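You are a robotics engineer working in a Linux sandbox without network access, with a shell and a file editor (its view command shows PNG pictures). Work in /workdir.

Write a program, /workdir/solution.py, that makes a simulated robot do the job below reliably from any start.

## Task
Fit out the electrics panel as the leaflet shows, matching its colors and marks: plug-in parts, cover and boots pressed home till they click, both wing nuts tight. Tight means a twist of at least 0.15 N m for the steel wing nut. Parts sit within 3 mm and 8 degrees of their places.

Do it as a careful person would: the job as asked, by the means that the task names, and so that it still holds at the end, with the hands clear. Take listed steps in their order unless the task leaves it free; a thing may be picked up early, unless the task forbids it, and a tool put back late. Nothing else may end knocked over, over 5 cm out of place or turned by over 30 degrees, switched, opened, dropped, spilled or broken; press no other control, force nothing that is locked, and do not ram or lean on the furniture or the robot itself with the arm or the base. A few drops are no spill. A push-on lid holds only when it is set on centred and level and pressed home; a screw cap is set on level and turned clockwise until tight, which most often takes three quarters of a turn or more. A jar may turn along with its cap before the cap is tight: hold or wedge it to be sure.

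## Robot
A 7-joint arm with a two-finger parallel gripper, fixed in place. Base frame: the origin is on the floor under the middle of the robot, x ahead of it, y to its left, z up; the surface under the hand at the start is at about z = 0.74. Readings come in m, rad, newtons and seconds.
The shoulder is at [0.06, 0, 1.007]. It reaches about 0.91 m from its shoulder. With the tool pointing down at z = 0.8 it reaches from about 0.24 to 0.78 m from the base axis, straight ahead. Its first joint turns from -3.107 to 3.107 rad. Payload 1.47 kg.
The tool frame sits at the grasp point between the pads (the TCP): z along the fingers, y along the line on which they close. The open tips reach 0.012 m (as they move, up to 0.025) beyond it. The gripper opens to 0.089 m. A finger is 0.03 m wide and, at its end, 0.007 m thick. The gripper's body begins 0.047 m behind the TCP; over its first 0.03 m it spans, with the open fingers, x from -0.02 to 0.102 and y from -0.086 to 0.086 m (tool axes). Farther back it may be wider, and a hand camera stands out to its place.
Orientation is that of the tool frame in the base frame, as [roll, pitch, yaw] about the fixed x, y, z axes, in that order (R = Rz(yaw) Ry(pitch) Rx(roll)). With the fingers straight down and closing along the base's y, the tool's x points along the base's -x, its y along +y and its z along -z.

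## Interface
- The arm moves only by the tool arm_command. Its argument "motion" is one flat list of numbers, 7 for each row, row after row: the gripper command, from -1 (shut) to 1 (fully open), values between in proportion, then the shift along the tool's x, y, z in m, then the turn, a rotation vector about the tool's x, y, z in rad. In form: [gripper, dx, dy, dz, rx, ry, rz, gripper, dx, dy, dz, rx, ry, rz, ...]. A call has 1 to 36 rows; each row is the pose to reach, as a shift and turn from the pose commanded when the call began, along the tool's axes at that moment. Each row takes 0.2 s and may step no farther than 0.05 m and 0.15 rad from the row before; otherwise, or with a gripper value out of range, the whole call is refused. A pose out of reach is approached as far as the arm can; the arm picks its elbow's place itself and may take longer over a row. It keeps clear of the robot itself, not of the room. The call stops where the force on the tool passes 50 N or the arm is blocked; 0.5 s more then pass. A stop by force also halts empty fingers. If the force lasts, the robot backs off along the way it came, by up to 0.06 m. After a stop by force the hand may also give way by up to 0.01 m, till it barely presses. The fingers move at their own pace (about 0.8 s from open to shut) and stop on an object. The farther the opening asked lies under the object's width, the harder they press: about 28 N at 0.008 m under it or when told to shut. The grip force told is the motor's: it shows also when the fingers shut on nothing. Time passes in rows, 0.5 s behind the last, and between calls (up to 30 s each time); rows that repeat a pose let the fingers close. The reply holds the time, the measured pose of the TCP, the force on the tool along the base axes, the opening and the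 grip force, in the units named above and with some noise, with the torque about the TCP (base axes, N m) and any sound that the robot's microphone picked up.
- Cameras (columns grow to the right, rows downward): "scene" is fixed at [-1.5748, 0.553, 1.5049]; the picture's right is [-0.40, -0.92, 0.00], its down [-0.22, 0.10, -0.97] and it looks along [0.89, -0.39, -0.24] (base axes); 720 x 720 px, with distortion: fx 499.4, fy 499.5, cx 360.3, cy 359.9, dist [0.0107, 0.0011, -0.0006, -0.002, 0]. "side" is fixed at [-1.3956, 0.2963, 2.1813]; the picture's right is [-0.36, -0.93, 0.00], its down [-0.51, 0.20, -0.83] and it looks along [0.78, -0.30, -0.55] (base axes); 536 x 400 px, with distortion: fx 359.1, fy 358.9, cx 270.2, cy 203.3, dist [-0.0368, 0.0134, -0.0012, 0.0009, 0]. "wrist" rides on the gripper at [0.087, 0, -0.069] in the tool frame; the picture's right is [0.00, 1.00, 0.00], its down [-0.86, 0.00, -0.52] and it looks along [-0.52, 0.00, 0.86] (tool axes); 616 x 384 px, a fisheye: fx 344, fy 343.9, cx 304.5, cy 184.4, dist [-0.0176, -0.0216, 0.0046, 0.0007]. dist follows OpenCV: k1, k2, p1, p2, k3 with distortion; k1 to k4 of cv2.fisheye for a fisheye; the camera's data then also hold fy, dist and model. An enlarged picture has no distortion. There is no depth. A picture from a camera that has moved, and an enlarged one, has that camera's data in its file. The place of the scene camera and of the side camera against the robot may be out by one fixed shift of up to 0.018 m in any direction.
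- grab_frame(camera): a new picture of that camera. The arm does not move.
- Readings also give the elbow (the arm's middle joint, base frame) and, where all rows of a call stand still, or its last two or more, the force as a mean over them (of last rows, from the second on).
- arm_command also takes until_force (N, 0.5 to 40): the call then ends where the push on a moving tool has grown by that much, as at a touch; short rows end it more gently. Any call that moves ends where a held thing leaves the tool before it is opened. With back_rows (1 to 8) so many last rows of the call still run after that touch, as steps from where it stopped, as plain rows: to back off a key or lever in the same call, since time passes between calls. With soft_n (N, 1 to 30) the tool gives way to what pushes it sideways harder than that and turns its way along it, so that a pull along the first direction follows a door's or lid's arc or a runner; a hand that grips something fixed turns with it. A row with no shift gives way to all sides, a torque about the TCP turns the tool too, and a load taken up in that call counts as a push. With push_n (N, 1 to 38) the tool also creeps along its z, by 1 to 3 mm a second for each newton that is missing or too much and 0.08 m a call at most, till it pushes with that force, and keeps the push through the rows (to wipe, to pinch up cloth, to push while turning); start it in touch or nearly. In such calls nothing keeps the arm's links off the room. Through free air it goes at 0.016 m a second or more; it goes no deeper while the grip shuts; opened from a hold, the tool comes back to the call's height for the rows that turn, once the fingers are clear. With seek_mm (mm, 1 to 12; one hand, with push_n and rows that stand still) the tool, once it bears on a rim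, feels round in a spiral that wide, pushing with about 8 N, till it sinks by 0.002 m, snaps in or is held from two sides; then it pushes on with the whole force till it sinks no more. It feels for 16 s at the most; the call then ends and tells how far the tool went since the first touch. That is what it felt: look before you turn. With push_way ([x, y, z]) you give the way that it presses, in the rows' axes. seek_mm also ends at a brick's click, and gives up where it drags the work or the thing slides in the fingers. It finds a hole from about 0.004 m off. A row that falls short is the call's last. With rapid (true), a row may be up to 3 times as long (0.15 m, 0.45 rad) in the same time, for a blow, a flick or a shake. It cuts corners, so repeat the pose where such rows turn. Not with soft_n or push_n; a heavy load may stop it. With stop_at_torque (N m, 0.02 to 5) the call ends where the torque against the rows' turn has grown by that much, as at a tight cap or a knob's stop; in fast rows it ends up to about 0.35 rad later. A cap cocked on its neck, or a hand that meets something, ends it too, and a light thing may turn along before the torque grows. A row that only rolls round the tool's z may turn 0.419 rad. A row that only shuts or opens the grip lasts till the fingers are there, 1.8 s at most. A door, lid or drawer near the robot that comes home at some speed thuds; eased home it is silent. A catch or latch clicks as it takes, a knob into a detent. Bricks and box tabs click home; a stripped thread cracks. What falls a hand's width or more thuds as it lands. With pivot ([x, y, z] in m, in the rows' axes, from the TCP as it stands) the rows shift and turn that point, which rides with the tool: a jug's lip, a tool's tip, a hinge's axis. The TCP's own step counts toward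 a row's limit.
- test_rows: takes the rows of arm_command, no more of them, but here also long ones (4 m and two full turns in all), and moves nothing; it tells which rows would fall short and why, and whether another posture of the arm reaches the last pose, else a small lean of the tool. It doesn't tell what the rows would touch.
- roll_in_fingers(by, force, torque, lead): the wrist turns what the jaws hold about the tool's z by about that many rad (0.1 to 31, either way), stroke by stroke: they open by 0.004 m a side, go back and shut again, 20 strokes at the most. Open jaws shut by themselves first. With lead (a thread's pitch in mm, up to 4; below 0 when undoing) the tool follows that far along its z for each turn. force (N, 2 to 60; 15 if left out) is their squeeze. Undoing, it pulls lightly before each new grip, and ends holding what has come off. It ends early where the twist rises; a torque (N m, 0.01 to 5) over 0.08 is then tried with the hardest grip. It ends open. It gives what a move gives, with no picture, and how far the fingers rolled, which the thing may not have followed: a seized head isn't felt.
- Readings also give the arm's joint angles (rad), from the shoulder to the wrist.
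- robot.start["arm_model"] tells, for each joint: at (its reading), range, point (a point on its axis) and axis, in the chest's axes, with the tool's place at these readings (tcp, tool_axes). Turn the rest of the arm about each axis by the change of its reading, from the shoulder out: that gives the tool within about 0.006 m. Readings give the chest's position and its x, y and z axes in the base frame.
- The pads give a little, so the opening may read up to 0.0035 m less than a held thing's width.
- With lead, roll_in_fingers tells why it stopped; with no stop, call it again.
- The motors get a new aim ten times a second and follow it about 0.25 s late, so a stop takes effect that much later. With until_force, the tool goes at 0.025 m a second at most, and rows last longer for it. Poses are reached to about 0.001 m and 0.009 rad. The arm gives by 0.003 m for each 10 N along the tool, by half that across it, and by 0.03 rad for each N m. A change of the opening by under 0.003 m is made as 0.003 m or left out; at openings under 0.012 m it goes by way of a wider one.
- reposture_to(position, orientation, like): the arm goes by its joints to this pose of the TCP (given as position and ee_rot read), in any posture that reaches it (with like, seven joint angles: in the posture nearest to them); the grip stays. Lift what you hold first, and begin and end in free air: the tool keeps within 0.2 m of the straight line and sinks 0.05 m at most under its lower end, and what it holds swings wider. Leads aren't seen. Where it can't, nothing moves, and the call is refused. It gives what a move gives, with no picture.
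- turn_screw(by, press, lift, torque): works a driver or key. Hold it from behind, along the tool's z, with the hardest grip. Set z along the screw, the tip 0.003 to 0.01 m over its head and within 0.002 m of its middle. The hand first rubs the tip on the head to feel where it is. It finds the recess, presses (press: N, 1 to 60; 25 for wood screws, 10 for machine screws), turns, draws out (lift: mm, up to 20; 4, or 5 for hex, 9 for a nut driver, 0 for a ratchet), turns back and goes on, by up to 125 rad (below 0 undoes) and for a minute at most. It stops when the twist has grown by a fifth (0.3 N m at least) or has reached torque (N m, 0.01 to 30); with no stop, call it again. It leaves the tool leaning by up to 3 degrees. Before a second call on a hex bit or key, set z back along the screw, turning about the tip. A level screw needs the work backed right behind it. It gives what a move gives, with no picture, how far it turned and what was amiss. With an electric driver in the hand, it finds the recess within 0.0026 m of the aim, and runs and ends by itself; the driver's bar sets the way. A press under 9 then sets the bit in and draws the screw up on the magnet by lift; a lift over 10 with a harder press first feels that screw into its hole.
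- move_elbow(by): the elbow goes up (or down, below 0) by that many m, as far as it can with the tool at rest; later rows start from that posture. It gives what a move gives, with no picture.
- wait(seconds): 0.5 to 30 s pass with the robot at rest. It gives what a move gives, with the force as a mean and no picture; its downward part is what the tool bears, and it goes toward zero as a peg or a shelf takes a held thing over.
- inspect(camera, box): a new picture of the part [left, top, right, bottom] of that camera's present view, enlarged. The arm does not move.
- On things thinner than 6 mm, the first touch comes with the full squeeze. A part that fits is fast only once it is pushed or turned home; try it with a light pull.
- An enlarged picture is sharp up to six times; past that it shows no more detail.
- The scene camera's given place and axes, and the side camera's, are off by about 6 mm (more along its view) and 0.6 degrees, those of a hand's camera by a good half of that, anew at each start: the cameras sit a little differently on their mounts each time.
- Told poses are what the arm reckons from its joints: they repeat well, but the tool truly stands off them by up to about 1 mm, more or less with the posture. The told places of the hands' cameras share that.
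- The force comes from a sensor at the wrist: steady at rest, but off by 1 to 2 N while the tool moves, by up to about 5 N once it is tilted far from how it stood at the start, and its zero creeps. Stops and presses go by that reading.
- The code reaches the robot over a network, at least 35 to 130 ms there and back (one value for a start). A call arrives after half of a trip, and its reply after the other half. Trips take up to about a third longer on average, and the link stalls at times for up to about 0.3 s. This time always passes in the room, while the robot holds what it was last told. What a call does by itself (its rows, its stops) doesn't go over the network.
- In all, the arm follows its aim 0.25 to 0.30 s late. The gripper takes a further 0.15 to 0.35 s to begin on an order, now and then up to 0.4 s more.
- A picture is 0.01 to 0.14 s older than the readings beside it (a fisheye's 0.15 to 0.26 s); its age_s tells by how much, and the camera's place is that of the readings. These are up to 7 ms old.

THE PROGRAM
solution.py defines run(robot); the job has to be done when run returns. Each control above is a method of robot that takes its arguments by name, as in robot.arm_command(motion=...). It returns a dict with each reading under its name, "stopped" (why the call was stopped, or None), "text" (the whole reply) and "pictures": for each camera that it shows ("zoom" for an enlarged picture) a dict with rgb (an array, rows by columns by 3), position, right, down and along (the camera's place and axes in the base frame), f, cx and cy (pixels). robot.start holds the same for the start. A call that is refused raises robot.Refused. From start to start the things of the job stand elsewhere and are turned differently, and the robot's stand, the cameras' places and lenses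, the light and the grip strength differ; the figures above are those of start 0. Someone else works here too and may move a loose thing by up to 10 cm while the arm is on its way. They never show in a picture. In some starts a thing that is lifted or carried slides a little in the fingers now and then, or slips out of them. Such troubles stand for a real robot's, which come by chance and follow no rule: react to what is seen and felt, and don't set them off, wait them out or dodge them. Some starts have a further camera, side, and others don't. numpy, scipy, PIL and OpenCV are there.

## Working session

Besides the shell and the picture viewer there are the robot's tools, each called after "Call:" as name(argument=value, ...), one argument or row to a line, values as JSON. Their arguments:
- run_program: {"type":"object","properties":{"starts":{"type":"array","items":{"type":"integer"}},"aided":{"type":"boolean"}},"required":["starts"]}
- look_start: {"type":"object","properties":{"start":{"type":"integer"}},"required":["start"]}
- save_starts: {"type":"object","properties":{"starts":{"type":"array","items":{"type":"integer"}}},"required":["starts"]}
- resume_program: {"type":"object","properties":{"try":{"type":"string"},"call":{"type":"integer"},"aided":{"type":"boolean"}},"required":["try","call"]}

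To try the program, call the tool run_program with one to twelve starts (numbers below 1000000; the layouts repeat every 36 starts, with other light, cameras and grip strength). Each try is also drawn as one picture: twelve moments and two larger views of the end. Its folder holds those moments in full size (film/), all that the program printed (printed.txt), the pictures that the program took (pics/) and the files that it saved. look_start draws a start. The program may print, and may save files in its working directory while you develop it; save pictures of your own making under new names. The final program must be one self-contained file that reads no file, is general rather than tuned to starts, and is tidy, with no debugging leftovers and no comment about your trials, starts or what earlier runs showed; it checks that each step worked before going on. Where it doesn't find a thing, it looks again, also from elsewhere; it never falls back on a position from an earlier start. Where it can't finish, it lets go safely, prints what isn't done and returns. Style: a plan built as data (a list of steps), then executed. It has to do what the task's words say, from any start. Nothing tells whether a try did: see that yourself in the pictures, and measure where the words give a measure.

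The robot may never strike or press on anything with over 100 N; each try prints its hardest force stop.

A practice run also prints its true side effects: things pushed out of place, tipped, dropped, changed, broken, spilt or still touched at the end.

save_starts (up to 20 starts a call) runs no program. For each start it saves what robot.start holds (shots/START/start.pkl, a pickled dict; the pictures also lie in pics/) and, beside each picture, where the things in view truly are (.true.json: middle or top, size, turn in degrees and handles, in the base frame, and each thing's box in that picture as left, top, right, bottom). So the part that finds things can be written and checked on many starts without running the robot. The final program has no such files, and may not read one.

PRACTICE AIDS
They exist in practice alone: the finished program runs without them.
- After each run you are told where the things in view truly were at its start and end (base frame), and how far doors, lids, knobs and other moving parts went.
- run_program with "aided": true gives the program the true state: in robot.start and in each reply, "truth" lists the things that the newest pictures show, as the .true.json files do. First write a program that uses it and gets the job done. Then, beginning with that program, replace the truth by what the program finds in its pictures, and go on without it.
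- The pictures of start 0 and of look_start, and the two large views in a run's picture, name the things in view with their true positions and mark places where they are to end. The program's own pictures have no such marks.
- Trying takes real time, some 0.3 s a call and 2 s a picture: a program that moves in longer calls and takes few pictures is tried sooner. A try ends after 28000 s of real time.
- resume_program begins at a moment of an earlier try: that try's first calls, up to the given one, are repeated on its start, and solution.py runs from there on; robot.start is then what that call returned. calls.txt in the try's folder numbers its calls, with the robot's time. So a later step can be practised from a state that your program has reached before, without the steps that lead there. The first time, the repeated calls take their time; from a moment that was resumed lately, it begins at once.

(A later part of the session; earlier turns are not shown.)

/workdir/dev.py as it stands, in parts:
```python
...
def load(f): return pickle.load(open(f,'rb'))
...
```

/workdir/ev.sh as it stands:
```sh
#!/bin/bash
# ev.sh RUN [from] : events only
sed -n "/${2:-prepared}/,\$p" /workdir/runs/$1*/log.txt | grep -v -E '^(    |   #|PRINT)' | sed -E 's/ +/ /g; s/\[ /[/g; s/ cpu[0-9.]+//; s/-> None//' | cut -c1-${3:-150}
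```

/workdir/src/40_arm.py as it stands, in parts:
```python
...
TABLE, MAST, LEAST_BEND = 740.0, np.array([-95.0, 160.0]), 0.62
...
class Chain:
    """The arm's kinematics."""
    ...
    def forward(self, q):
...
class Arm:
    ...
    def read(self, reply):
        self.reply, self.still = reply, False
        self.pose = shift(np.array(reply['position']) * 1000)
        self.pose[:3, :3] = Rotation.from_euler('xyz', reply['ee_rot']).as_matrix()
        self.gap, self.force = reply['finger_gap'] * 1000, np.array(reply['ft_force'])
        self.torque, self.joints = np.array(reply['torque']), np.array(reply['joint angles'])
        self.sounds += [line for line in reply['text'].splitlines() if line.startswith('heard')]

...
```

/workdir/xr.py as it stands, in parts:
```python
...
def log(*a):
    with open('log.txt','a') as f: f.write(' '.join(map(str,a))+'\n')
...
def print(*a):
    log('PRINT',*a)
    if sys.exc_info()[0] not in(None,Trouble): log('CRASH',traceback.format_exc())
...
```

```bash
cd /workdir; cat src/20_models.py src/25_kinds.py
```

```text
# ---------------------------------------------------------------- the kit (mm)

DECK, RACK_TOP, RIB, ROD_TOP, CHAMFER = 26.0, 15.0, 15.0, 111.0, 0.9
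FUSES = ('green', 'red', 'yellow', 'beige', 'blue', 'white')
ALONG_X, ALONG_Y = frame(X, -Y), frame(Y, X)
RELAY_BLADES = ((8, 0, ALONG_Y), (0, 8.4, ALONG_X), (0, -8.4, ALONG_X), (-8.4, 0, ALONG_X))
FLASHER_BLADES = ((-8, 0, ALONG_Y), (2, 8.4, ALONG_X), (2, -8.4, ALONG_X))
FUSE_BLADES = ((4.6, 0, ALONG_X), (-4.6, 0, ALONG_X))
WING = np.array([(5.5, 1.5), (10.1, 2.9), (15.9, 8.3), (16.8, 13.1), (14.4, 16.8), (10.4, 16.2), (5.7, 9)])


def panel_shape():
    s, rim = Shape(2.0).box(-0.5, 3, 200, 308, 0, 6, bevel=0.8), DECK - CHAMFER
    for x, y in ((0, 95), (0, 143), (80, 25), (-85, 25), (70, -132), (-45, -143)):
        s.patch(rectangle(x, y, 30, 24), 6, 'slate')
    s.box(58, -59, 54, 84, 6, rim).cap(CHAMFER).mark(rectangle(58, -59, 7.5, 41.5), rim)
    for k, (blades, paint) in enumerate([(RELAY_BLADES, 'blue')] * 3 + [(FLASHER_BLADES, 'white')]):
        s.box(-6, 11 - 45 * k, 34, 34, 6, rim).cap(CHAMFER).mark(rectangle(-21.4, 11 - 45 * k, 2.5, 22), rim + 0.3)
        s.patch(rectangle(-6, 11 - 45 * k, 34, 40), rim, paint)
        for x, y, way in blades:
            s.mark(rectangle(x - 6, y + 11 - 45 * k, *((7.5, 2.3) if way is ALONG_X else (2.3, 7.5))), rim)
    s.box(-62, -59.5, 27.7, 117, 17, rim).cap(CHAMFER).box(-62, -59.5, 36, 125, 6, 17, bevel=0.5)
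    for k, colour in enumerate(FUSES):
        s.mark(rectangle(-90.5, -12 - 19 * k, 16, 16), 6.1, colour).mark(rectangle(-62, -12 - 19 * k, 15.5, 2.1), rim)
    for side in (1, -1):
        s.box(side * 58.5, 95, 3, 66, 6, 21.5).cylinder(side * 70, 95, 3, 6, ROD_TOP, bevel=1.0)
        s.mark(rectangle(side * 44, 50, 16, 16), 6.1, 'red' if side > 0 else 'black')
        for y in (-140.7, 147):
            s.cylinder(-0.5 + side * 89, y, 5, 6, 8.5, bevel=1.2)
        for y in (63.5, 126.5):
            s.box(side * 43.5, y, 27, 3, 6, 21.5)
    return s.done()


def with_blades(s, blades, length, width):
    w, tip = width / 2, -length
    outline = np.array([(-w, 0), (-w, tip + 1.8), (1.4 - w, tip), (w - 1.4, tip), (w, tip + 1.8), (w, 0)])
    for x, y, way in blades:
        s.prism(outline, -0.42, 0.42, 'metal', at=shift(x, y, 0) @ way)
    return s.done()


def relay_shape():
    s = Shape(1.5).box(0, 0, 27.9, 27.9, 0, 25, 'black', bevel=1.0).mark(rectangle(-10, 0, 4, 22.2), 25.2, 'white')
    return with_blades(s, RELAY_BLADES, 11, 6.4)


def flasher_shape():
    s = Shape(1.5).cylinder(0, 0, 15, 0, 30, 'orange', bevel=1.2).mark(rectangle(-8.7, 0, 4, 16), 30.2, 'black')
    return with_blades(s, FLASHER_BLADES, 11, 6.4)


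def fuse_shape(colour):
    s = Shape(1.0).box(0, 0, 18.95, 5.06, 3, 12.3, colour, bevel=0.4).box(0, 0, 14.4, 4.2, 0, 3, colour)
    return with_blades(s, FUSE_BLADES, 6.6, 5.3)


def nut_shape():
    s = Shape(1.0).cylinder(0, 0, 6.5, 0, 9, 'metal', bevel=0.3)
    for angle in (0, np.pi):
        s.prism(WING, -1.45, 1.45, 'metal', at=spin(angle * Z) @ ALONG_X)
    return s.mark(ring(3.5), 9).mark(ring(3.5), 0, at=spin(np.pi * X)).done()


def boot_shape(colour):
    s = Shape(1.0).cylinder(0, 0, 8, 0, 15, colour, bevel=2.5, foot=0.4)
    return s.mark(ring(4.0), 0, at=spin(np.pi * X)).done()


def ignition_shape():
    letters = np.array([(2.5, 25), (-2.5, 25), (-2.7, 20.6), (3.4, 20), (3.2, 7.7), (0.5, 10.5), (3.5, 2.2), (3.5, -2.8),
                        (-2.5, -9.4), (-0.8, -14.4)])
    s = Shape(2.5).box(0, 0, 50, 78, 0, 20, 'blue', bevel=1.5).box(0, 0, 6, 40, -8, 0, seen=False)
    return s.dots(letters, 20, 'white', 7).dots(-letters, 20, 'blue', 7).done()


def battery_shape():
    s = Shape(2.5).box(0, 0, 111.6, 57.6, 0, 85, 'black', bevel=2.0)
    for side, paint in ((1, 'red'), (-1, None)):
        s.cylinder(side * 38, -18.8, 3.9, 85, 93, bevel=0.6).mark(rectangle(side * 19, -19, 15.2, 15.2), 85.1, paint)
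    return s.done()


def bar_shape():
    s = Shape(2.0).box(0, 0, 163.6, 17.8, 0, 6, 'metal')
    for side in (1, -1):
        s.mark(ring(4.1) + (side * 70, 0), 6).mark(ring(4.1) + (side * 70, 0), 0, at=spin(np.pi * X))
    return s.done()


def rack_shape():
    s = Shape(2.5).box(0, 0, 34, 184, 0, RACK_TOP - CHAMFER, 'white').cap(CHAMFER)
    for k in range(6):
        s.mark(rectangle(0, 30 * (k - 2.5), 15.5, 2.2), RACK_TOP - CHAMFER)
    return s.done()


def cradle_shape():
    s = Shape(2.5).box(0, 0, 40, 76, 0, 3, 'wood', bevel=0.3)
    for side in (1, -1):
        s.box(0, side * 31, 40, 10, 3, 13, 'wood', bevel=0.3)
    return s.done()


def rest_shape():
    s = Shape(9.0).box(-24, 0, 100, 170, 0, 3, seen=False)
    return s.box(0, 0, 44, 80, 3, RIB, seen=False).box(-66, 0, 8, 120, 3, RIB, seen=False).done()


def leaflet_shape():
    s = Shape(8.0).box(8, 0, 150, 440, 0, 80, seen=False).box(22, 0, 84, 440, 80, 170, seen=False)
    for foot, length, slope in ((-96, 296, 63.3), (96, 270, 102.5)):
        s.box(length / 2, 0, length, 440, -5, 5, at=shift(foot, 0, 0) @ spin(-slope * DEG * Y), seen=False)
    return s.done()


def fingertip(gap):
    """How far the fingers reach beyond the tool centre point."""
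    return np.sqrt(55 ** 2 - (gap / 2 - 10) ** 2) - 30.7


@functools.lru_cache(maxsize=64)
def hand_shape(gap):
    s, tip = Shape(1.0), fingertip(gap)
    pad = np.array([(-13, 0), (13, 0), (15, 2), (15, 35.5), (13, 37.5), (-13, 37.5), (-15, 35.5), (-15, 2)])
    for side in (1, -1):
        s.prism(pad + (0, tip - 37.5), -1, 1, at=shift(0, side * (gap / 2 + 1), 0) @ ALONG_X)
        s.box(0, side * (gap / 2 + 4.6), 30, 5.2, tip - 38, tip)
        s.box(0, side * (gap / 2 + 10.6), 16.8, 6.8, tip - 45, tip - 11.5)
        s.box(0, side * (gap / 2 + 10), 31, 16, -50, tip - 38, seen=False)
        s.box(0, side * (gap / 2 + 31), 14, 32, -75, tip - 47, seen=False)
    for x, length, width, low, high in ((0, 42, 104, -80, -47), (0, 74, 100, -150, -80), (-40, 22, 36, -128, -80),
                                        (0, 86, 112, -180, -150), (0, 92, 92, -300, -180)):
        s.box(x, 0, length, width, low, high, seen=False)
    return s.done()


def camera_shape():
    at = shift(87, 0, -69) @ spin(-31.1 * DEG * Y)
    return Shape(9.0).box(0, 0, 24, 24, -12, 12, at=at).box(-38, 0, 60, 10, -12, 2, at=at @ spin(-6 * DEG * Y)).done()


@functools.lru_cache(maxsize=64)
def hand_boxes(gap):
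    """Boxes round the hand and its camera, with room to spare behind the fingers."""
    centres, axes, halves = joined([hand_shape(gap).cases, CAMERA.cases])
    return centres, axes, halves + 2.5 * (centres[:, 2:] < -45)


PANEL, CAMERA = panel_shape(), camera_shape()
COVER_MOUTH = Shape(9.0).box(0, 0, 31, 120, 0, 0.3, seen=False).done()
SOCKET_ROW = Shape(9.0).box(-6, -56.5, 34, 169, 12, DECK).done()


class Grip:
    """One way for the jaws to stand to a part, with the shifts at which the pads still cover it well."""

    def __init__(self, shape, face, size, width, share, turn):
        self.shape, self.size, self.width, self.share, self.turn = shape, size, width, share, turn
        self.tips = face @ spin(turn * Y)
        self.base = self.tips @ shift(0, 0, -fingertip(width))

    def shifts(self):
        """Shifts of the tool along its own axes, and how poor the hold is at each."""
        grid = np.array([(x, 0, z) for x in np.arange(-18, 19, 1.5) for z in np.arange(-6, 22, 0.5 if min(self.size) < 3 else 1)])
        steps = np.linspace(-1, 1, 9)
        patch = carry(spin(-self.turn * Y), [(u * self.size[0], 0, v * self.size[1]) for u in steps for v in steps])
        x, z = grid[:, :1], grid[:, 2:]
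        covered = ((np.abs(patch[:, 0] - x) < 14.5) & (np.abs(patch[:, 2] - z + 18.7) < 18.3)).mean(1)
        hull = carry(inverse(self.tips), self.shape.hull)
        wide = hull[np.abs(hull[:, 1]) > self.width / 2 + 0.6]
        good = (covered >= self.share * covered.max()) & ~((np.abs(wide[:, 0] - x) < 16) & (wide[:, 2] < z + 1)).any(1)
        return grid[good], ((3 if min(self.size) < 3 else 2) * (1 - covered / covered.max()) + 0.01 * np.abs(grid).sum(1))[good]


def across(angles, width, length, low, high, lean=180, share=0.5, aside=0.0, cost=0.0):
    """Holds on a part's sides: the pads are to cover this length, between these heights."""
    return [(frame(level(angle * DEG), -Z, (aside, 0, (low + high) / 2)), (length / 2, (high - low) / 2), width,
             lean, share, cost) for angle in angles]


def slab_holds(width, asides):
    """Holds on the edges of a flat part: a firm one at its middle, and slighter ones for fetching it from afar."""
    slight = [hold for aside in asides for hold in across(OVER_Y, width, 10, 2, 5.5, 50, 0.45, aside, 4.0)]
    return across(OVER_Y, width, 20, 0.5, 5.5, lean=40, share=0.35) + slight


def endwise(angles, low, high, length, depth, aside=0.0, cost=3.0):
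    """Holds from a part's top to its foot, good only for fetching it."""
    return [(frame(cross(side * Z, level(angle * DEG)), level(angle * DEG), (aside, 0, (low + high) / 2)),
             (length / 2, depth / 2), high - low, 70, 0.7, cost) for angle in angles for side in (1, -1)]


def tilted(*angles):
    return [spin(angle * DEG * X) for angle in angles]


def rolled(*angles):
    return [spin(angle * DEG * Y) for angle in angles]


def on_sides(count):
    return [spin(90 * DEG * X) @ spin(2 * np.pi * k / count * Z) for k in range(count)]


def resting(shape, R):
    """The pose in which a shape, turned so, stands on the ground with its middle over the origin."""
    return shift(-carry(R, shape.middle) * (1, 1, 0) - carry(R, shape.hull)[:, 2].min() * Z) @ R


class Kind:
    """A sort of thing: its shape and chief paint, how it may lie and where the jaws may take it."""

    def __init__(self, shape, paint, rests, holds=(), odd=(), turns=1, guises=1, steady=1, firm=None, edge=3.5,
                 rolls=False, elusive=False, reversible=False, aliases=()):
        self.shape, self.paint, self.holds, self.firm, self.edge = shape, paint, holds, firm, edge
        self.reversible, self.aliases = reversible, aliases
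        self.turns, self.guises, self.steady, self.rolls, self.elusive = turns, guises, steady, rolls, elusive
        self.usual = len(rests)
        self.rests = [resting(shape, R) for R in (*rests, *odd)]

    def grips(self):
        """All grips, with their costs and the tool's axes in the part's frame."""
        found = [(Grip(self.shape, face, size, width, share, turn * DEG), cost)
                 for face, size, width, lean, share, cost in self.holds
                 for turn in range(-170, 181, 10) if abs(turn) <= lean]
        grips, costs = zip(*found)
        return grips, np.array(costs), np.array([grip.base[:3, :3] for grip in grips])

    def levelled(self, T):
        """The nearest pose in which the thing stands or lies level."""
        middle, up = carry(T, self.shape.middle), T[2, :3]
        flat = unit(up * (np.abs(up) == np.abs(up).max()))
        flat = unit(up * (1, 1, 0)) if self.rolls and not flat[2] else flat
        axis = cross(T[:3, :3] @ flat, Z)
        return shift(middle) @ spin(unit(axis) * np.arcsin(np.linalg.norm(axis))) @ shift(-middle) @ T

    def twins(self, T):
        """The poses that are the same as this one."""
        return [T @ spin(2 * np.pi * k / self.turns * Z) for k in range(self.turns)]

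    def lookalikes(self, T):
        """The poses that only marks, blades or wings tell from this one."""
        return [T @ spin(2 * np.pi * k / self.guises * Z) for k in range(self.guises)] + [T @ A for A in self.aliases]


UPRIGHT, FLIPPED = tilted(0), tilted(180)
OVER_X, OVER_Y, ALL_ROUND = (90, 270), (0, 180), range(0, 360, 15)


def fuse_kind(colour):
    holds = across(OVER_X, 18.95, 4.6, 3.3, 12, share=0.3) + across(OVER_Y, 5.06, 18, 3.3, 12)
    for aside, length, cost in ((0, 12, 3.0), (4.6, 4, 5.0), (-4.6, 4, 5.0)):
        holds += endwise(OVER_X, -6.6, 12.3, length, 5, aside, cost)
    return Kind(fuse_shape(colour), colour, on_sides(1), holds, on_sides(4)[1:2] + UPRIGHT + FLIPPED,
                turns=2, firm=5.06, elusive=True)


def wing_holds():
    """Holds on the faces of a nut's wings and on their tips, also where the nut has rolled onto one of them."""
    holds = across(OVER_Y, 2.9, 28, 10, 16, lean=0) + across(OVER_X, 33.6, 5, 10, 16, share=0.95)
    for roll, length in ((8, 9), (16, 11)):
        holds += across(np.add.outer(OVER_X, (roll, -roll)).ravel(), 33.2, length, 10, 16, share=0.95, cost=0.6)
    return holds


def cover_holds():
    """Holds on the cover as it stands, as it lies on its side and as it lies on its back."""
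    on_back = [(frame(level(angle * DEG), Z, (0, 0, 7)), (15, 5), 34, 10, 0.8, 1.0) for angle in OVER_X]
    return across(OVER_X, 34, 30, 6, 22, lean=40) + endwise(OVER_Y, 0, 23.4, 30, 4) + on_back


def boot_kind(colour):
    return Kind(boot_shape(colour), colour, UPRIGHT, across(ALL_ROUND, 16, 6, 7, 13, share=0.6), tilted(90, 132, 180),
                turns=24, steady=2, rolls=True, aliases=[shift(15 * Z) @ FLIPPED[0]])


KINDS = {
    'panel': Kind(PANEL, 'slate', UPRIGHT),
    'leaflet': Kind(leaflet_shape(), 'white', UPRIGHT),
    'battery': Kind(battery_shape(), 'black', UPRIGHT, across(OVER_Y, 57.6, 30, 56, 82, lean=30, share=0.8), guises=2),
    'pad': Kind(Shape(2.5).box(0, 0, 111, 57, 0, 6, 'rust', bevel=1.0).done(), 'rust', UPRIGHT,
                slab_holds(57, (0, -20, 20, -40, 40)), turns=2, reversible=True),
    'squeezed pad': Kind(Shape(2.5).box(0, 0, 111, 55.2, 0, 6, 'rust', bevel=1.0).done(), 'rust', UPRIGHT),
    'bar': Kind(bar_shape(), 'metal', UPRIGHT, slab_holds(17.8, (0, -12, 12)), turns=2, reversible=True),
    'ignition unit': Kind(ignition_shape(), 'blue', rolled(18, -18, 0),
                          across(OVER_X, 50, 30, 2, 18, lean=60) + across(OVER_Y, 78, 30, 2, 18), rolled(90, -90, 180),
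                          guises=2, steady=5),
    'cover': Kind(Shape(2.5).box(0, 0, 34, 123, 0, 23.4, 'clear', bevel=0.5).done(), 'clear', UPRIGHT, cover_holds(), rolled(90),
                  turns=2, edge=1.2, elusive=True, reversible=True),
    'flasher': Kind(flasher_shape(), 'orange', on_sides(12),
                    across(ALL_ROUND, 30, 8, 2, 28) + endwise(range(0, 360, 30), -11, 30, 20, 20), UPRIGHT + FLIPPED,
                    guises=18, steady=13, rolls=True),
    'relay': Kind(relay_shape(), 'black', on_sides(4),
                  across(OVER_X + OVER_Y, 27.9, 26, 1, 24) + endwise(OVER_X + OVER_Y, -11, 25, 20, 20), UPRIGHT + FLIPPED,
                  guises=4, steady=5),
    'wing nut': Kind(nut_shape(), 'metal', [on_sides(24)[k] for k in (0, 1, -1)], wing_holds(), UPRIGHT + tilted(122, 180),
                     turns=2, steady=3, firm=2.9, rolls=True, aliases=[shift(9 * Z) @ FLIPPED[0]]),
    'red boot': boot_kind('red'),
    'black boot': boot_kind('black'),
    'rest': Kind(rest_shape(), 'wood', UPRIGHT),
    'rack': Kind(rack_shape(), 'white', UPRIGHT, turns=2),
    'cradle': Kind(cradle_shape(), 'wood', UPRIGHT, turns=2),
    **{f'{colour} fuse': fuse_kind(colour) for colour in FUSES},
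}
```

```bash
cd /workdir; cat src/40_arm.py; grep -h REFUSED runs/053_start17[17]/log.txt | cut -c1-220
```

```text
# ---------------------------------------------------------------- the arm

LENS = shift(87, 0, -69) @ spin(-0.5428 * Y) @ spin(90 * DEG * Z)
TABLE, MAST, LEAST_BEND = 740.0, np.array([-95.0, 160.0]), 0.62


def hand_pose(point, face, lean=0.0):
    """The tool at a point with its camera on the side `face` and its fingers pointing that way by `lean`."""
    return frame(level(face), -Z, point) @ spin(lean * Y)


class Chain:
    """The arm's kinematics."""

    def __init__(self, start):
        model = start['arm_model']
        axes, origin = np.array(start['chest axes']).T, np.array(start['chest position']) * 1000
        self.zero = np.array(model['at'])
        self.bounds = np.array(model['range']) + np.outer([0.12] * 6 + [0.27], (1, -1))
        self.bounds[3, 0] = LEAST_BEND
        self.points = np.array(model['point']) * 1000 @ axes.T + origin
        self.axes = unit(model['axis']) @ axes.T
        self.tool = shift(axes @ np.array(model['tcp']) * 1000 + origin)
        self.tool[:3, :3] = Rotation.from_matrix(axes @ np.array(model['tool_axes']).T).as_matrix()

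    def forward(self, q):
        T, points, axes = np.eye(4), [], []
        for point, axis, angle in zip(self.points, self.axes, q - self.zero):
            points.append(carry(T, point))
            axes.append(T[:3, :3] @ axis)
            joint = spin(axis * angle)
            joint[:3, 3] = point - joint[:3, :3] @ point
            T = T @ joint
        return T @ self.tool, np.array(points), np.array(axes)

    def converge(self, goal, q, bounds, pull=0.0):
        """The posture within bounds that comes nearest to a pose, and whether it gets there."""
        pull, settled = np.diag([0, 0, 2e-4, 0, 1e-5, 0, 0]) * pull, False
        for _ in range(40):
            T, points, axes = self.forward(q)
            error = np.r_[(goal[:3, 3] - T[:3, 3]) / 300, cv2.Rodrigues(goal[:3, :3] @ T[:3, :3].T)[0].ravel()]
            if settled:
                break
            J = np.hstack([cross(axes, T[:3, 3] - points) / 300, axes]).T
            for _ in range(2):
                step = np.linalg.solve(J.T @ J + pull + 1e-3 * np.eye(7), J.T @ error - pull @ q)
                J = J * ~np.where(step > 0, q >= bounds[:, 1], q <= bounds[:, 0])
            before, q = q, np.clip(q + step / max(1.0, np.abs(step).max() / 0.5), *bounds.T)
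            settled = np.abs(q - before).max() < 0.005
        return q, np.linalg.norm(error) < 0.004 and self.free(points)

    def solve(self, goal, near=None):
        """Joint angles with the elbow up (or near given ones) and every joint well inside its range, or None."""
        wrist = carry(goal, (0, 0, -250)) - self.points[0]
        if np.linalg.norm(wrist) > 790:
            return None
        if near is None:
            near = np.array([heading(wrist), 0.2, 0, 1.4, 0, 1.2, 0])
            near = self.converge(goal, near, np.vstack([self.bounds[:6], (-9, 9)]), 1.0)[0]
            near[6] = (near[6] + np.pi) % (2 * np.pi) - np.pi
        q, there = self.converge(goal, np.clip(near, *self.bounds.T), self.bounds)
        return q if there else None

    def reaches(self, *poses):
        """Whether the arm gets to all these poses with its elbow well up, and in much the same posture."""
        postures = list(itertools.takewhile(lambda q: q is not None and abs(q[2]) < 0.45, map(self.solve, poses)))
        return len(postures) == len(poses) and np.ptp(postures, axis=0).max() < 0.9

    @staticmethod
    def free(points):
        """Whether the elbow keeps clear of the camera mast on the robot's stand, and the wrist of the things on the table."""
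        return np.linalg.norm(points[3, :2] - MAST) > 85 and points[5, 2] > TABLE + 150

    def above(self, T, height, near):
        """A pose at a height over another, drawn toward the middle of the arm's reach if need be, and its posture."""
        outward = (T[:3, 3] - self.points[0]) * (1, 1, 0)
        inward = unit(outward) * np.sign(450 - np.linalg.norm(outward))
        rise = max(height - T[2, 3], 0)
        for share in (0, 0.3, 0.6, 1) if rise else (0,):
            pose = shift(rise * Z + share * min(rise, 150) * inward) @ T
            posture = self.solve(pose, near)
            if posture is not None:
                return pose, posture
        return T, near

    def swing(self, first, last, depth=2):
        """Postures that lead from one to another without the tool sagging or swinging wide."""
        A, B, M = (self.forward(q)[0] for q in (first, last, (first + last) / 2))
        off = M[:3, 3] - (A[:3, 3] + B[:3, 3]) / 2
        if depth and (not -25 < off[2] < 50 or np.linalg.norm(off) > 120):
            middle = self.solve(shift(-off[2] * Z) @ M, (first + last) / 2)
            if middle is not None:
                return self.swing(first, middle, depth - 1) + self.swing(middle, last, depth - 1)
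        return [last]


class Trouble(Exception):
    """A step didn't go as planned."""


class Arm:
    """Moves the tool to poses and takes pictures."""

    def __init__(self, robot):
        self.robot, self.chain = robot, Chain(robot.start)
        self.mount, self.sounds = np.eye(4), []
        self.lens = robot.start['pictures']['wrist']
        self.read(robot.start)
        self.aim, self.opening, self.seat = self.pose, self.gap, inverse(self.pose) @ camera_pose(self.lens)

    def read(self, reply):
        self.reply, self.still = reply, False
        self.pose = shift(np.array(reply['position']) * 1000)
        self.pose[:3, :3] = Rotation.from_euler('xyz', reply['ee_rot']).as_matrix()
        self.gap, self.force = reply['finger_gap'] * 1000, np.array(reply['ft_force'])
        self.torque, self.joints = np.array(reply['torque']), np.array(reply['joint angles'])
        self.sounds += [line for line in reply['text'].splitlines() if line.startswith('heard')]

    def clicked(self):
        return any(word in sound for sound in self.sounds for word in ('snap', 'click'))

    def send(self, poses, **options):
        """Goes through poses; tells whether it came to the end of them."""
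        grip = float(np.clip(self.opening / 44.4 - 1, -1, 1))
        for chunk in (poses[first:first + 36] for first in range(0, len(poses), 36)):
            rows = [inverse(self.aim) @ T for T in chunk]
            motion = [float(value) for T in rows for value in (grip, *T[:3, 3] / 1000, *rotvec(T))]
            self.read(self.robot.arm_command(motion=motion, **options))
            if self.reply['stopped'] or 'out of reach' in self.reply['text']:
                self.aim = self.pose
                return False
            self.aim = chunk[-1]
        return True

    def line(self, goal, step=20.0, turn=0.1, rest=0, **options):
        return self.send(between(self.aim, goal, step, turn) + [goal] * rest, **options)

    def touch(self, goal, force, step=2.5):
        """Goes straight toward a pose until something resists; tells how far short of it the tool is."""
        way, lag = unit(goal[:3, 3] - self.aim[:3, 3]), self.aim[:3, 3] - self.pose[:3, 3]
        start, goal = (shift(lag - (lag @ way) * way) @ T for T in (self.aim, goal))
        self.send(between(start, goal, step, 0.1), until_force=force)
        short = (goal[:3, 3] - self.pose[:3, 3]) @ way
        if self.reply['stopped']:
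            self.aim = shift(-short * way) @ goal
        return short

    def push(self, floor, limit):
        """Bears straight down till there is a click, the force is at its limit or the tool is at the floor."""
        self.rest()
        start, zero = self.aim, self.force
        while not self.clicked() and self.pose[2, 3] > floor and (self.force - zero)[2] < limit - 2:
            force = self.force - zero
            ease = np.clip(force[:2] / 7, -1, 1) * (force[2] > 4)
            if not self.line(shift(*ease, -np.clip((limit - force[2]) / 3.5, 1.2, 2.4)) @ self.aim, rest=1):
                break
        self.rest()
        self.line(shift((self.pose[2, 3] - start[2, 3]) * Z) @ start)
        return self.clicked()

    def twist(self, angle, descent, step, torque):
        """Rolls the tool along a thread; tells whether it came to the end before the torque grew too much."""
        start, shares = self.aim, np.linspace(0, 1, 2 + int(abs(angle) / step))[1:]
        return self.send([start @ shift(k * descent * Z) @ spin(k * angle * Z) for k in shares], stop_at_torque=torque)

    def grip(self, opening):
        if opening != self.opening:
            self.opening = opening
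            self.send([self.aim] * 2)

    def gripping(self):
        return self.gap > max(self.opening, 0) + 1.3

    def route(self, goal, obstacles, load):
        """The lowest free way to a pose: where to rise to, and the postures from there."""
        chain, hand = self.chain, joined([hand_boxes(round(self.gap)), *load])
        posture = chain.solve(goal)
        for room, height in itertools.product((12, 4), TABLE + np.array([0, 60, 90, 130, 180, 240, 320, 400])):
            if posture is None:
                break
            (start, first), (end, last) = chain.above(self.aim, height, self.joints), chain.above(goal, height, posture)
            stops = chain.swing(first, last)
            way = (chain.forward(q) for a, b in zip([first] + stops, stops)
                   for q in np.linspace(a, b, 2 + int(abs(b - a).max() / 0.07)))
            slants = [T for A, B in ((self.aim, start), (goal, end)) if np.linalg.norm((A - B)[:2, 3]) > 1
                      for T in between(A, B, 12, 1)]
            if all(chain.free(points) and clearance(moved(hand, T), obstacles, horizon=13)[0] > room for T, points, _ in way) \
                    and all(clearance(moved(hand, T), obstacles)[0] > 2 for T in slants):
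                return start, stops
        raise Trouble('there is no free way')

    def travel(self, goal, obstacles, load=()):
        distance, angle = apart(self.aim, goal)
        if distance > 8 or angle > 0.15:
            start, stops = self.route(goal, obstacles, load)
            if start[2, 3] > self.aim[2, 3] + 1:
                self.line(start, step=30)
                self.confirm(start)
            for posture in stops:
                self.reposture(posture, goal)
        if not np.allclose(self.aim, goal, atol=1e-3):
            self.line(goal, step=30)
            self.confirm(goal)

    def reposture(self, posture, goal, depth=2):
        """Goes to a posture by the joints, in two legs where the arm won't do it in one."""
        T = self.chain.forward(posture)[0]
        T = goal if apart(T, goal)[0] < 5 else T
        try:
            self.read(self.robot.reposture_to(position=(T[:3, 3] / 1000).tolist(), like=posture.tolist(),
                                              orientation=Rotation.from_matrix(T[:3, :3]).as_euler('xyz').tolist()))
        except self.robot.Refused as refusal:
            if not depth:
                raise Trouble(f'the arm refused a move ({refusal})')
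            for leg in ((self.joints + posture) / 2, posture):
                self.reposture(leg, goal, depth - 1)
        self.aim = T
        self.confirm(T)

    def confirm(self, goal):
        distance, angle = apart(self.pose, goal)
        if distance > 6 or angle > 0.06 or self.reply['stopped']:
            self.aim = self.pose
            raise Trouble(f'the arm fell short ({self.reply["stopped"]})')

    def rest(self):
        if not self.still:
            self.read(self.robot.wait(seconds=0.5))
            self.still = True

    def camera(self):
        return self.pose @ self.seat @ self.mount

    def pixel(self, points):
        """Where points lie in the wrist camera's fisheye picture."""
        local = carry(inverse(self.camera()), points)
        angle = np.arctan2(np.linalg.norm(local[..., :2], axis=-1), local[..., 2])
        bent = angle * np.polyval([*self.lens['dist'][::-1], 1], angle ** 2)
        return unit(local[..., :2]) * bent[..., None] * self.lens['f'] + (self.lens['cx'], self.lens['cy'])

    def picture(self, points, margin=0.0):
        """An enlarged picture that holds these points."""
        self.rest()
        points = np.atleast_2d(points)
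        pixels = self.pixel(points)
        margin *= self.lens['f'] / np.linalg.norm(points.mean(0) - self.camera()[:3, 3])
        size = np.array(self.lens['rgb'].shape[1::-1])
        low = np.clip(pixels.min(0) - margin, 0, size - 20)
        high = np.clip(pixels.max(0) + margin, low + 20, size)
        return self.robot.inspect(camera='wrist', box=[float(v) for v in (*low, *high)])['pictures']['zoom']


def between(A, B, step, turn):
    """Poses from A to B, without A."""
    distance, angle = apart(A, B)
    count = max(1, int(np.ceil(max(distance / step, angle / turn))))
    way, twist = B[:3, 3] - A[:3, 3], rotvec(inverse(A) @ B)
    return [shift(way * k / count) @ A @ spin(twist * k / count) for k in range(1, count + 1)]
   REFUSED reposture_to it found no way there; nothing moved [ 1.78  0.73  0.02  1.46 -0.56  1.43 -0.11] [ 2.04  1.01 -0.08  1.24 -0.86  1.75  0.76]
   REFUSED reposture_to it found no way there; nothing moved [ 1.78  0.73  0.02  1.46 -0.56  1.43 -0.11] [ 1.91  0.87 -0.03  1.35 -0.71  1.59  0.33]
   REFUSED reposture_to it found no way there; nothing moved [ 1.87  0.8  -0.04  1.4  -0.62  1.5   0.1 ] [ 1.91  0.87 -0.03  1.35 -0.71  1.59  0.33]
   REFUSED reposture_to it found no way there; nothing moved [ 1.68  0.63  0.08  1.56 -0.37  1.35 -1.81] [ 2.01  1.01 -0.03  1.23 -0.9   1.77 -2.36]
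   REFUSED reposture_to it found no way there; nothing moved [ 1.81  0.82  0.07  1.39 -0.66  1.57 -2.08] [ 2.01  1.01 -0.03  1.23 -0.9   1.77 -2.36]
   REFUSED reposture_to it found no way there; nothing moved [ 1.81  0.82  0.07  1.39 -0.66  1.57 -2.08] [ 1.91  0.92  0.02  1.31 -0.78  1.67 -2.22]
   REFUSED reposture_to it found no way there; nothing moved [ 1.82  0.72 -0.02  1.47 -0.54  1.4  -0.25] [ 2.04  1.01 -0.08  1.24 -0.86  1.75  0.77]
   REFUSED reposture_to it found no way there; nothing moved [ 1.82  0.72 -0.02  1.47 -0.54  1.4  -0.25] [ 1.93  0.86 -0.05  1.36 -0.7   1.57  0.26]
   REFUSED reposture_to it found no way there; nothing moved [ 1.91  0.79 -0.09  1.41 -0.59  1.47 -0.02] [ 1.93  0.86 -0.05  1.36 -0.7   1.57  0.26]
   REFUSED reposture_to it found no way there; nothing moved [1.79 0.7  0.01 0.93 0.01 1.72 0.09] [ 1.98  0.22  0.04  1.68 -0.23  1.28 -1.36]
   REFUSED reposture_to it found no way there; nothing moved [ 1.88  0.46  0.04  1.3  -0.12  1.5  -0.63] [ 1.98  0.22  0.04  1.68 -0.23  1.28 -1.36]
   REFUSED reposture_to it found no way there; nothing moved [ 1.87  0.35  0.12  1.49 -0.2   1.4  -0.98] [ 1.98  0.22  0.04  1.68 -0.23  1.28 -1.36]
   REFUSED reposture_to it found no way there; nothing moved [ 1.87  0.35  0.12  1.49 -0.2   1.4  -0.98] [ 1.96  0.06  0.04  1.91 -0.22  1.12 -1.79]
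   REFUSED reposture_to it found no way there; nothing moved [ 1.82  0.2   0.18  1.7  -0.23  1.26 -1.37] [ 1.96  0.06  0.04  1.91 -0.22  1.12 -1.79]
   REFUSED reposture_to it found no way there; nothing moved [ 1.8   0.13  0.21  1.81 -0.24  1.19 -1.57] [ 1.96  0.06  0.04  1.91 -0.22  1.12 -1.79]
   REFUSED reposture_to it found no way there; nothing moved [ 1.74  0.65  0.08  1.   -0.03  1.69  0.11] [ 1.97  0.2   0.04  1.71 -0.23  1.27 -1.35]
   REFUSED reposture_to it found no way there; nothing moved [ 1.88  0.42  0.03  1.36 -0.12  1.48 -0.63] [ 1.97  0.2   0.04  1.71 -0.23  1.27 -1.35]
   REFUSED reposture_to it found no way there; nothing moved [ 1.87  0.31  0.11  1.54 -0.2   1.38 -0.97] [ 1.97  0.2   0.04  1.71 -0.23  1.27 -1.35]
   REFUSED reposture_to it found no way there; nothing moved [ 1.87  0.31  0.11  1.54 -0.2   1.38 -0.97] [ 1.95  0.03  0.05  1.94 -0.22  1.12 -1.78]
   REFUSED reposture_to it found no way there; nothing moved [ 1.82  0.18  0.18  1.74 -0.23  1.25 -1.36] [ 1.95  0.03  0.05  1.94 -0.22  1.12 -1.78]
   REFUSED reposture_to it found no way there; nothing moved [ 1.8   0.1   0.2   1.84 -0.23  1.18 -1.57] [ 1.95  0.03  0.05  1.94 -0.22  1.12 -1.78]
   REFUSED reposture_to it found no way there; nothing moved [1.76 0.66 0.04 0.99 0.   1.7  0.1 ] [ 1.97  0.2   0.04  1.71 -0.23  1.27 -1.35]
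   REFUSED reposture_to it found no way there; nothing moved [ 1.88  0.43  0.02  1.35 -0.1   1.49 -0.63] [ 1.97  0.2   0.04  1.71 -0.23  1.27 -1.35]
   REFUSED reposture_to it found no way there; nothing moved [ 1.87  0.32  0.1   1.53 -0.19  1.38 -0.98] [ 1.97  0.2   0.04  1.71 -0.23  1.27 -1.35]
   REFUSED reposture_to it found no way there; nothing moved [ 1.87  0.32  0.1   1.53 -0.19  1.38 -0.98] [ 1.95  0.04  0.05  1.93 -0.22  1.12 -1.78]
   REFUSED reposture_to it found no way there; nothing moved [ 1.82  0.18  0.17  1.73 -0.22  1.25 -1.38] [ 1.95  0.04  0.05  1.93 -0.22  1.12 -1.78]
   REFUSED reposture_to it found no way there; nothing moved [ 1.81  0.11  0.2   1.83 -0.24  1.19 -1.57] [ 1.95  0.04  0.05  1.93 -0.22  1.12 -1.78]
   REFUSED reposture_to it found no way there; nothing moved [1.78 0.65 0.01 1.01 0.01 1.69 0.1 ] [ 1.97  0.2   0.04  1.72 -0.23  1.27 -1.35]
   REFUSED reposture_to it found no way there; nothing moved [ 1.88  0.42  0.02  1.36 -0.1   1.48 -0.63] [ 1.97  0.2   0.04  1.72 -0.23  1.27 -1.35]
   REFUSED reposture_to it found no way there; nothing moved [ 1.87  0.31  0.1   1.54 -0.19  1.38 -0.98] [ 1.97  0.2   0.04  1.72 -0.23  1.27 -1.35]
   REFUSED reposture_to it found no way there; nothing moved [ 1.87  0.31  0.1   1.54 -0.19  1.38 -0.98] [ 1.95  0.03  0.05  1.94 -0.22  1.12 -1.78]
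   REFUSED reposture_to it found no way there; nothing moved [ 1.82  0.17  0.17  1.74 -0.22  1.25 -1.37] [ 1.95  0.03  0.05  1.94 -0.22  1.12 -1.78]
   REFUSED reposture_to it found no way there; nothing moved [ 1.81  0.1   0.19  1.85 -0.23  1.18 -1.57] [ 1.95  0.03  0.05  1.94 -0.22  1.12 -1.78]
   REFUSED reposture_to it found no way there; nothing moved [ 0.52  0.06 -0.09  2.16  0.08  0.75  2.83] [ 1.37 -0.34 -0.02  2.86  2.5   0.67 -1.13]
   REFUSED reposture_to it found no way there; nothing moved [ 1.71  0.45  0.    1.86 -0.32  1.35 -0.58] [ 1.96  0.86 -0.07  1.48 -0.65  1.83  1.04]
   REFUSED reposture_to it found no way there; nothing moved [ 1.81  0.66 -0.    1.67 -0.5   1.59  0.24] [ 1.96  0.86 -0.07  1.48 -0.65  1.83  1.04]
   REFUSED reposture_to it found no way there; nothing moved [ 1.87  0.76 -0.02  1.58 -0.59  1.71  0.65] [ 1.96  0.86 -0.07  1.48 -0.65  1.83  1.04]
   REFUSED reposture_to it found no way there; nothing moved [ 1.7   0.58  0.04  1.71 -0.52  1.22 -1.73] [ 2.04  1.06 -0.08  1.19 -0.98  1.62 -2.39]
   REFUSED reposture_to it found no way there; nothing moved [ 1.82  0.82  0.04  1.45 -0.78  1.44 -2.04] [ 2.04  1.06 -0.08  1.19 -0.98  1.62 -2.39]
   REFUSED reposture_to it found no way there; nothing moved [ 1.82  0.82  0.04  1.45 -0.78  1.44 -2.04] [ 1.93  0.94 -0.02  1.32 -0.88  1.53 -2.21]
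```

```bash
cd /workdir; for s in 171 177; do echo "## $s"; ./ev.sh 053_start$s 'STEP FAILED 1 ' 190 | sed -n '1,/STEP FAILED 12 /p' | head -36; done; for s in 179; do echo "## $s"; ./ev.sh 053_start$s 'after step 12 ' 190 | sed -n '1,/STEP FAILED 13 /p' | head -26; done;  echo 171; ./ev.sh 053_start171 'STEP FAILED 12 ' 190 | head -14
```

```text
## 171
STEP FAILED 1 ignition unit it went wrong 4 times
examine(cover) -> 0.72 p[150. -265.3 -0.2] r[0.1 -0. 0.9]
next_move(cover) -> move 0.4 w34 -> L10d p[-62. -59.5 18. ] r[0. 0. 180.]
take(cover)  pick L10d
DROP cover p[19.7 -100.6 84.3] r[10.8 6.4 -133.9]
bring TROUBLE the cover is not in the fingers
recover() 
examine(cover) -> 0.05 p[150.2 -264.8 -0.2] r[0.1 -0. 0.9]
search(cover) -> [12]
examine(cover) -> 0.20 p[-71.9 -133.6 29.4] r[-180. 0. -51.1]
examine(cover) -> 0.11 p[-70.6 -137.6 -1. ] r[-0. -0. 123.9]
examine(cover) -> 0.14 p[-71.5 -150.9 -13.1] r[12.1 4. 115.6]
search(cover) -> [11]
examine(cover) -> 0.22 p[-64.8 -148. 29.8] r[177.1 -14.8 113.5]
examine(cover) -> 0.13 p[-42.5 -149.2 29. ] r[-0. -0. 111.]
examine(cover) -> 0.10 p[-141.3 -123.4 -0.2] r[0. -0. 42.9]
overlook() -> [10]
examine(cover) -> 0.44 p[-68.5 -142.6 41.9] r[164.8 -17.2 124.1]
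aside(cover) -> move 4.7 w34 -> L70u R70 p[-150.6 377.1 60.3] r[-179.9 -70. 15. ]
next_move(cover) -> move 4.7 w34 -> L70u R70 p[-150.6 377.1 60.3] r[-179.9 -70. 15. ]
take(cover)  pick L18d R16
bring() -> p[-150.6 377.1 60.3] r[-179.9 -70. 15. ] in-hand change p[0.6 -0. 0.6] r[-0. 0. -0.1]
lower() -> -2.20
examine(cover) -> 0.60 p[-115.4 384.5 23.7] r[-180. -0. 24.6]
aside(cover) -> move 3.6 w34 -> L70 R70 p[-150.6 377.1 60.3] r[179.9 70. -165. ]
next_move(cover) -> move 3.6 w34 -> L70 R70 p[-150.6 377.1 60.3] r[179.9 70. -165. ]
take(cover)  pick L0
bring() -> p[-150.6 377.1 60.3] r[179.9 70. -165. ] in-hand change p[0.1 0.2 0.1] r[0.1 0. -0.1]
lower() -> -1.92
examine(cover) -> 0.56 p[-128.5 382.6 23.7] r[-180. -0. 15.5]
aside(cover) -> move 3.7 w34 -> L70 R70 p[-150.6 377.1 60.3] r[179.9 70. -165. ]
next_move(cover) -> move 3.7 w34 -> L70 R70 p[-150.6 377.1 60.3] r[179.9 70. -165. ]
take(cover)  pick L0
bring() -> p[-150.6 377.1 60.3] r[179.9 70. -165. ] in-hand change p[0.1 0.3 0.1] r[0.1 0. 0.2]
lower() -> -1.71
examine(cover) -> 0.58 p[-120.2 386.6 23.7] r[-180. -0. 20.3]
## 177
STEP FAILED 1 ignition unit it went wrong 4 times
examine(cover) -> 0.59 p[-14.4 -486.5 1.7] r[-0.1 -0.1 -40.7]
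next_move(cover) -> move 0.3 w34 -> L0 p[-62. -59.5 18. ] r[0. 0. 0.]
take(cover)  pick L0
DROP cover p[9.4 -182.4 90.3] r[15.9 1.4 -14.2]
bring TROUBLE the cover is not in the fingers
recover() 
examine(cover) -> 0.05 p[-14.9 -487.1 1.7] r[-0.1 -0.1 -40.9]
search(cover) -> [8]
examine(cover) -> 0.61 p[6.1 -170.6 24. ] r[180. 0.2 89.2]
aside(cover) -> drag L0 p[66.3 -135.8 31.4] r[179.9 -0.2 -60. ] g0 way [-20. -11. 0.]
next_move(cover) -> drag L0 p[66.3 -135.8 31.4] r[179.9 -0.2 -60. ] g0 way [-20. -11. 0.]
drag(cover) 
examine(cover) -> 0.63 p[4.9 -175.4 24. ] r[180. 0.2 85.2]
aside(cover) -> drag L0 p[-73.3 -182.9 25.3] r[179.8 -0. 0. ] g42 way [22. -6. 0.]
next_move(cover) -> drag L0 p[-73.3 -182.9 25.3] r[179.8 -0. 0. ] g42 way [22. -6. 0.]
drag(cover) 
examine(cover) -> 0.68 p[23.5 -179.6 24. ] r[180. 0.2 84.7]
aside(cover) -> drag L0 p[39.2 -179.5 42.4] r[-180. -0.2 -90. ] g0 way [-20. -0. -0.]
next_move(cover) -> drag L0 p[39.2 -179.5 42.4] r[-180. -0.2 -90. ] g0 way [-20. -0. -0.]
drag(cover) 
examine(cover) -> 0.63 p[5.6 -180. 24. ] r[180. 0.2 84.7]
aside(cover) -> move 4.8 w34 -> L70d R-70 p[-147.8 272.4 59. ] r[-179.5 69.9 -134.7]
next_move(cover) -> move 4.8 w34 -> L70d R-70 p[-147.8 272.4 59. ] r[-179.5 69.9 -134.7]
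take(cover)  pick L10d
 REFUSED reposture_to it found no way there; nothing moved [0.52 0.06 -0.09 2.16 0.08 0.75 2.83] [1.37 -0.34 -0.02 2.86 2.5 0.67 -1.13]
bring() -> p[-147.8 272.4 59. ] r[-179.5 69.9 -134.7] in-hand change p[-0.1 0.1 -0.1] r[0. -0. -0.1]
lower() -> -1.75
examine(cover) -> 0.47 p[-124.8 301.8 22.3] r[179.9 0.2 57.6]
aside(cover) -> move 3.8 w34 -> L70 R-70 p[-142.8 290.8 58.9] r[179.9 -70.2 -75. ]
next_move(cover) -> move 3.8 w34 -> L70 R-70 p[-142.8 290.8 58.9] r[179.9 -70.2 -75. ]
take(cover)  pick L0
bring() -> p[-142.8 290.8 58.9] r[179.9 -70.2 -75. ] in-hand change p[-0. 0.3 -0. ] r[0.1 0. -0.2]
lower() -> -1.84
examine(cover) -> 0.61 p[-159.9 303.8 22.3] r[179.9 0.2 78.2]
aside(cover) -> move 3.6 w34 -> L70 R-70 p[-142.8 290.8 58.9] r[179.9 -70.2 -75. ]
## 179
=== snapshot 464 after step 12 cover t 754 real 942 cpu 178 MB 332
examine(pad) -> 0.84 p[34.6 400.2 15.1] r[0. -0. 10.3] TRUE[0.1 -0.7 -1.1] tilt0
next_move(pad) -> move 0.7 w57 -> L10d p[-0. 95. 13.] r[0. 0. 180.]
take(pad)  pick L10d
DROP pad p[51.1 305.5 171.8] r[7.8 1.2 -39.7]
bring TROUBLE the pad is not in the fingers
recover() 
examine(pad) -> 0.18 p[64. 404.6 -1.1] r[0. -0. 11.] TRUE[26.7 -100. 12.2] tilt163
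search(pad) -> [6]
examine(pad) -> 0.60 p[91.2 306.6 11.6] r[16.3 3.6 -2.7] TRUE[-0.1 -1. -0.4] tilt163
aside TROUBLE there is no way to grip the pad
next_move TROUBLE there is no way to grip the pad
recover() 
examine(pad) -> 0.62 p[91.2 306.5 12. ] r[16.1 4.1 -2.9] TRUE[-0.2 -0.9 -0.8] tilt163
aside TROUBLE there is no way to grip the pad
next_move TROUBLE there is no way to grip the pad
recover() 
examine(pad) -> 0.64 p[91.4 306.7 12.1] r[16.4 4.1 -2.8] TRUE[-0.3 -1.1 -0.9] tilt163
aside TROUBLE there is no way to grip the pad
next_move TROUBLE there is no way to grip the pad
recover() 
STEP FAILED 13 pad it went wrong 4 times
171
STEP FAILED 12 cover it went wrong 4 times
examine(pad) -> 0.89 p[-1.9 438.1 15.4] r[0. -0. 11.6] TRUE[-1. -0.2 -0.3] tilt0
next_move(pad) -> move 0.7 w57 -> L10d p[-0. 95. 13.] r[0. 0. 0.]
take(pad)  pick L10d
DROP pad p[36.1 275.4 185.8] r[3.6 0.2 5.7]
bring TROUBLE the pad is not in the fingers
recover() 
examine(pad) -> 0.16 p[0.9 413.9 10.6] r[-0. -0. 101.6] TRUE[134.9 -91.9 80.4] tilt13
search(pad) -> [7]
examine(pad) -> 0.34 p[78.9 219.6 30.8] r[61. 71. -21.7] TRUE[-59.7 -7.4 62.6] tilt13
examine(pad) -> 0.05 p[37. 294.8 0.3] r[0.1 -0. 1.8] TRUE[25.3 -33. 90.7] tilt13
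search(pad) -> [6]
examine(pad) -> 0.05 p[82.7 188.3 0.2] r[-0. -0.1 91.5] TRUE[-82.2 10.3 90.7] tilt13
examine(pad) -> 0.19 p[59.4 421. -1.3] r[-0. -0. 101.6] TRUE[98.4 -138.2 92.3] tilt13
```

```bash
cd /workdir; cat > t72.py <<'E'
from dev import *
import glob,re,pickle
def segd(p):
    out=[]
    for a,b in ((p[1],p[3]),(p[3],p[5])):
        s=np.linspace(a,b,30); d=np.linalg.norm(s[:,:2]-MAST,axis=1); out.append((d.min().round(),s[d.argmin(),2].round()))
    return out
for run in sorted(glob.glob('runs/05[0-3]*'))[:]:
    f=sorted(glob.glob(run+'/state*.pkl'))
    if not f: continue
    S=pickle.load(open(f[0],'rb')); ch=Chain(S['start'])
    qs=[np.array(eval(m)) for m in re.findall(r'joint angles: (\[[^\]]*\])',open(run+'/text.txt').read())]
    qs=[q for q in qs if q[0]>1.55]
    acc=[segd(ch.forward(q)[1]) for q in qs]
    ref=set()
    for l in open(run+'/log.txt'):
        if 'REFUSED' in l:
            m=re.findall(r'\[([^\]]*)\]',l)
            if len(m)==2:
                q=np.array(m[1].split(),float); ref.add(str(np.array(segd(ch.forward(q)[1])).astype(int).ravel()))
    if acc: print(run[5:],'maxq1 %.2f'%max(q[0] for q in qs),'acc',min(a[0] for a in acc),min(a[1] for a in acc),'REF',*sorted(ref)[:7])
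E
python3 t72.py 2>&1 | sed 's/np.float64//g' | cut -c1-220
```

```text
050_start113 maxq1 1.55 acc ((159.0), (1212.0)) ((160.0), (1248.0)) REF [ 223 1007  324 1251] [ 223 1007  458 1107]
050_start121 maxq1 1.68 acc ((152.0), (1181.0)) ((142.0), (1341.0)) REF [ 223 1007  503 1050] [ 223 1007  503 1053] [ 223 1007  504 1047]
050_start125 maxq1 2.23 acc ((120.0), (1268.0)) ((120.0), (1268.0)) REF [ 193 1084  233 1178] [ 219 1053  271 1227] [ 223 1007  490 1085] [ 223 1007  492 1073] [ 223 1007  495 1059]
050_start129 maxq1 1.64 acc ((151.0), (1277.0)) ((144.0), (1290.0)) REF [ 223 1007  290 1237]
050_start132 maxq1 1.75 acc ((129.0), (1246.0)) ((129.0), (1246.0)) REF [ 223 1007  262 1271] [ 223 1007  270 1261] [ 223 1007  467 1137] [ 223 1007  481 1110]
050_start134 maxq1 1.76 acc ((155.0), (1276.0)) ((155.0), (1276.0)) REF [ 223 1007  325 1251] [ 223 1007  440 1143] [ 223 1007  493 1076]
050_start136 maxq1 1.64 acc ((140.0), (1152.0)) ((151.0), (1199.0)) REF [ 223 1007  322 1253] [ 223 1007  454 1143]
050_start138 maxq1 1.59 acc ((162.0), (1290.0)) ((135.0), (1264.0)) REF [ 223 1007  283 1279]
051_start146 maxq1 2.29 acc ((129.0), (1273.0)) ((110.0), (1256.0)) REF [ 223 1007  249 1291] [ 223 1007  481 1121] [ 223 1007  483 1119] [ 223 1007  495 1088] [ 223 1007  496 1085]
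051_start147 maxq1 1.76 acc ((123.0), (1078.0)) ((152.0), (1118.0)) REF
051_start148 maxq1 1.85 acc ((113.0), (1235.0)) ((113.0), (1235.0)) REF [ 223 1007  270 1261] [ 223 1007  307 1256] [ 223 1007  480 1113] [ 223 1007  481 1110]
051_start151 maxq1 1.73 acc ((125.0), (1184.0)) ((129.0), (1212.0)) REF [ 223 1007  229 1304] [ 223 1007  282 1280] [ 223 1007  480 1127] [ 223 1007  481 1124] [ 223 1007  493 1093] [ 223 1007  494 1090] [ 223 1007  495 
051_start165 maxq1 1.61 acc ((152.0), (1277.0)) ((146.0), (1290.0)) REF [ 223 1007  356 1204]
051_start172 maxq1 1.65 acc ((139.0), (1153.0)) ((148.0), (1200.0)) REF [ 223 1007  304 1261] [ 223 1007  322 1253]
052_start152 maxq1 1.61 acc ((162.0), (1291.0)) ((136.0), (1310.0)) REF [ 223 1007  271 1270] [ 223 1007  390 1193] [ 223 1007  394 1224] [ 223 1007  411 1176]
052_start158 maxq1 1.85 acc ((103.0), (1085.0)) ((106.0), (1238.0)) REF [  94 1112  112 1145] [ 220 1093  232 1285] [ 221 1052  250 1268] [ 223 1007  438 1188]
052_start159 maxq1 1.81 acc ((150.0), (1189.0)) ((139.0), (1343.0)) REF [ 213 1071  261 1213] [ 223 1007  266 1285] [ 223 1007  268 1284] [ 223 1007  281 1280] [ 223 1007  386 1217] [ 223 1007  413 1219] [ 223 1007  422 
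052_start160 maxq1 1.68 acc ((134.0), (1260.0)) ((130.0), (1246.0)) REF [ 223 1007  323 1241] [ 223 1007  353 1229] [ 223 1007  371 1219] [ 223 1007  458 1164] [ 223 1007  471 1143] [ 223 1007  473 1140]
052_start162 maxq1 1.66 acc ((150.0), (1216.0)) ((147.0), (1249.0)) REF [ 223 1007  261 1299] [ 223 1007  300 1273] [ 223 1007  464 1156] [ 223 1007  467 1113] [ 223 1007  499 1070]
052_start163 maxq1 1.94 acc ((120.0), (1267.0)) ((118.0), (1256.0)) REF [ 223 1007  266 1285] [ 223 1007  401 1197] [ 223 1007  412 1181] [ 223 1007  420 1181] [ 223 1007  503 1050] [ 223 1007  503 1053] [ 223 1007  503 
052_start164 maxq1 1.71 acc ((128.0), (1263.0)) ((121.0), (1260.0)) REF [ 223 1007  297 1267] [ 223 1007  395 1188] [ 223 1007  490 1082] [ 223 1007  490 1088] [ 223 1007  493 1070] [ 223 1007  494 1064]
053_start171 maxq1 1.93 acc ((93.0), (1167.0)) ((79.0), (1273.0)) REF [  69 1092   94 1119] [  73 1092   98 1118] [  91 1127  105 1158] [  92 1110  111 1143] [  94 1125  109 1156] [ 121 1281   73 1271] [ 126 1284   75 12
053_start176 maxq1 1.89 acc ((101.0), (1260.0)) ((86.0), (1249.0)) REF [ 162 1251  162 1260] [ 216 1151  222 1286]
053_start177 maxq1 1.91 acc ((93.0), (1165.0)) ((80.0), (1080.0)) REF [  69 1081   98 1105] [  86 1127   99 1159] [  90 1106  110 1138] [ 223 1007  187 1148]
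053_start178 maxq1 1.87 acc ((99.0), (1166.0)) ((104.0), (1197.0)) REF
053_start183 maxq1 1.70 acc ((132.0), (1266.0)) ((120.0), (1176.0)) REF
```

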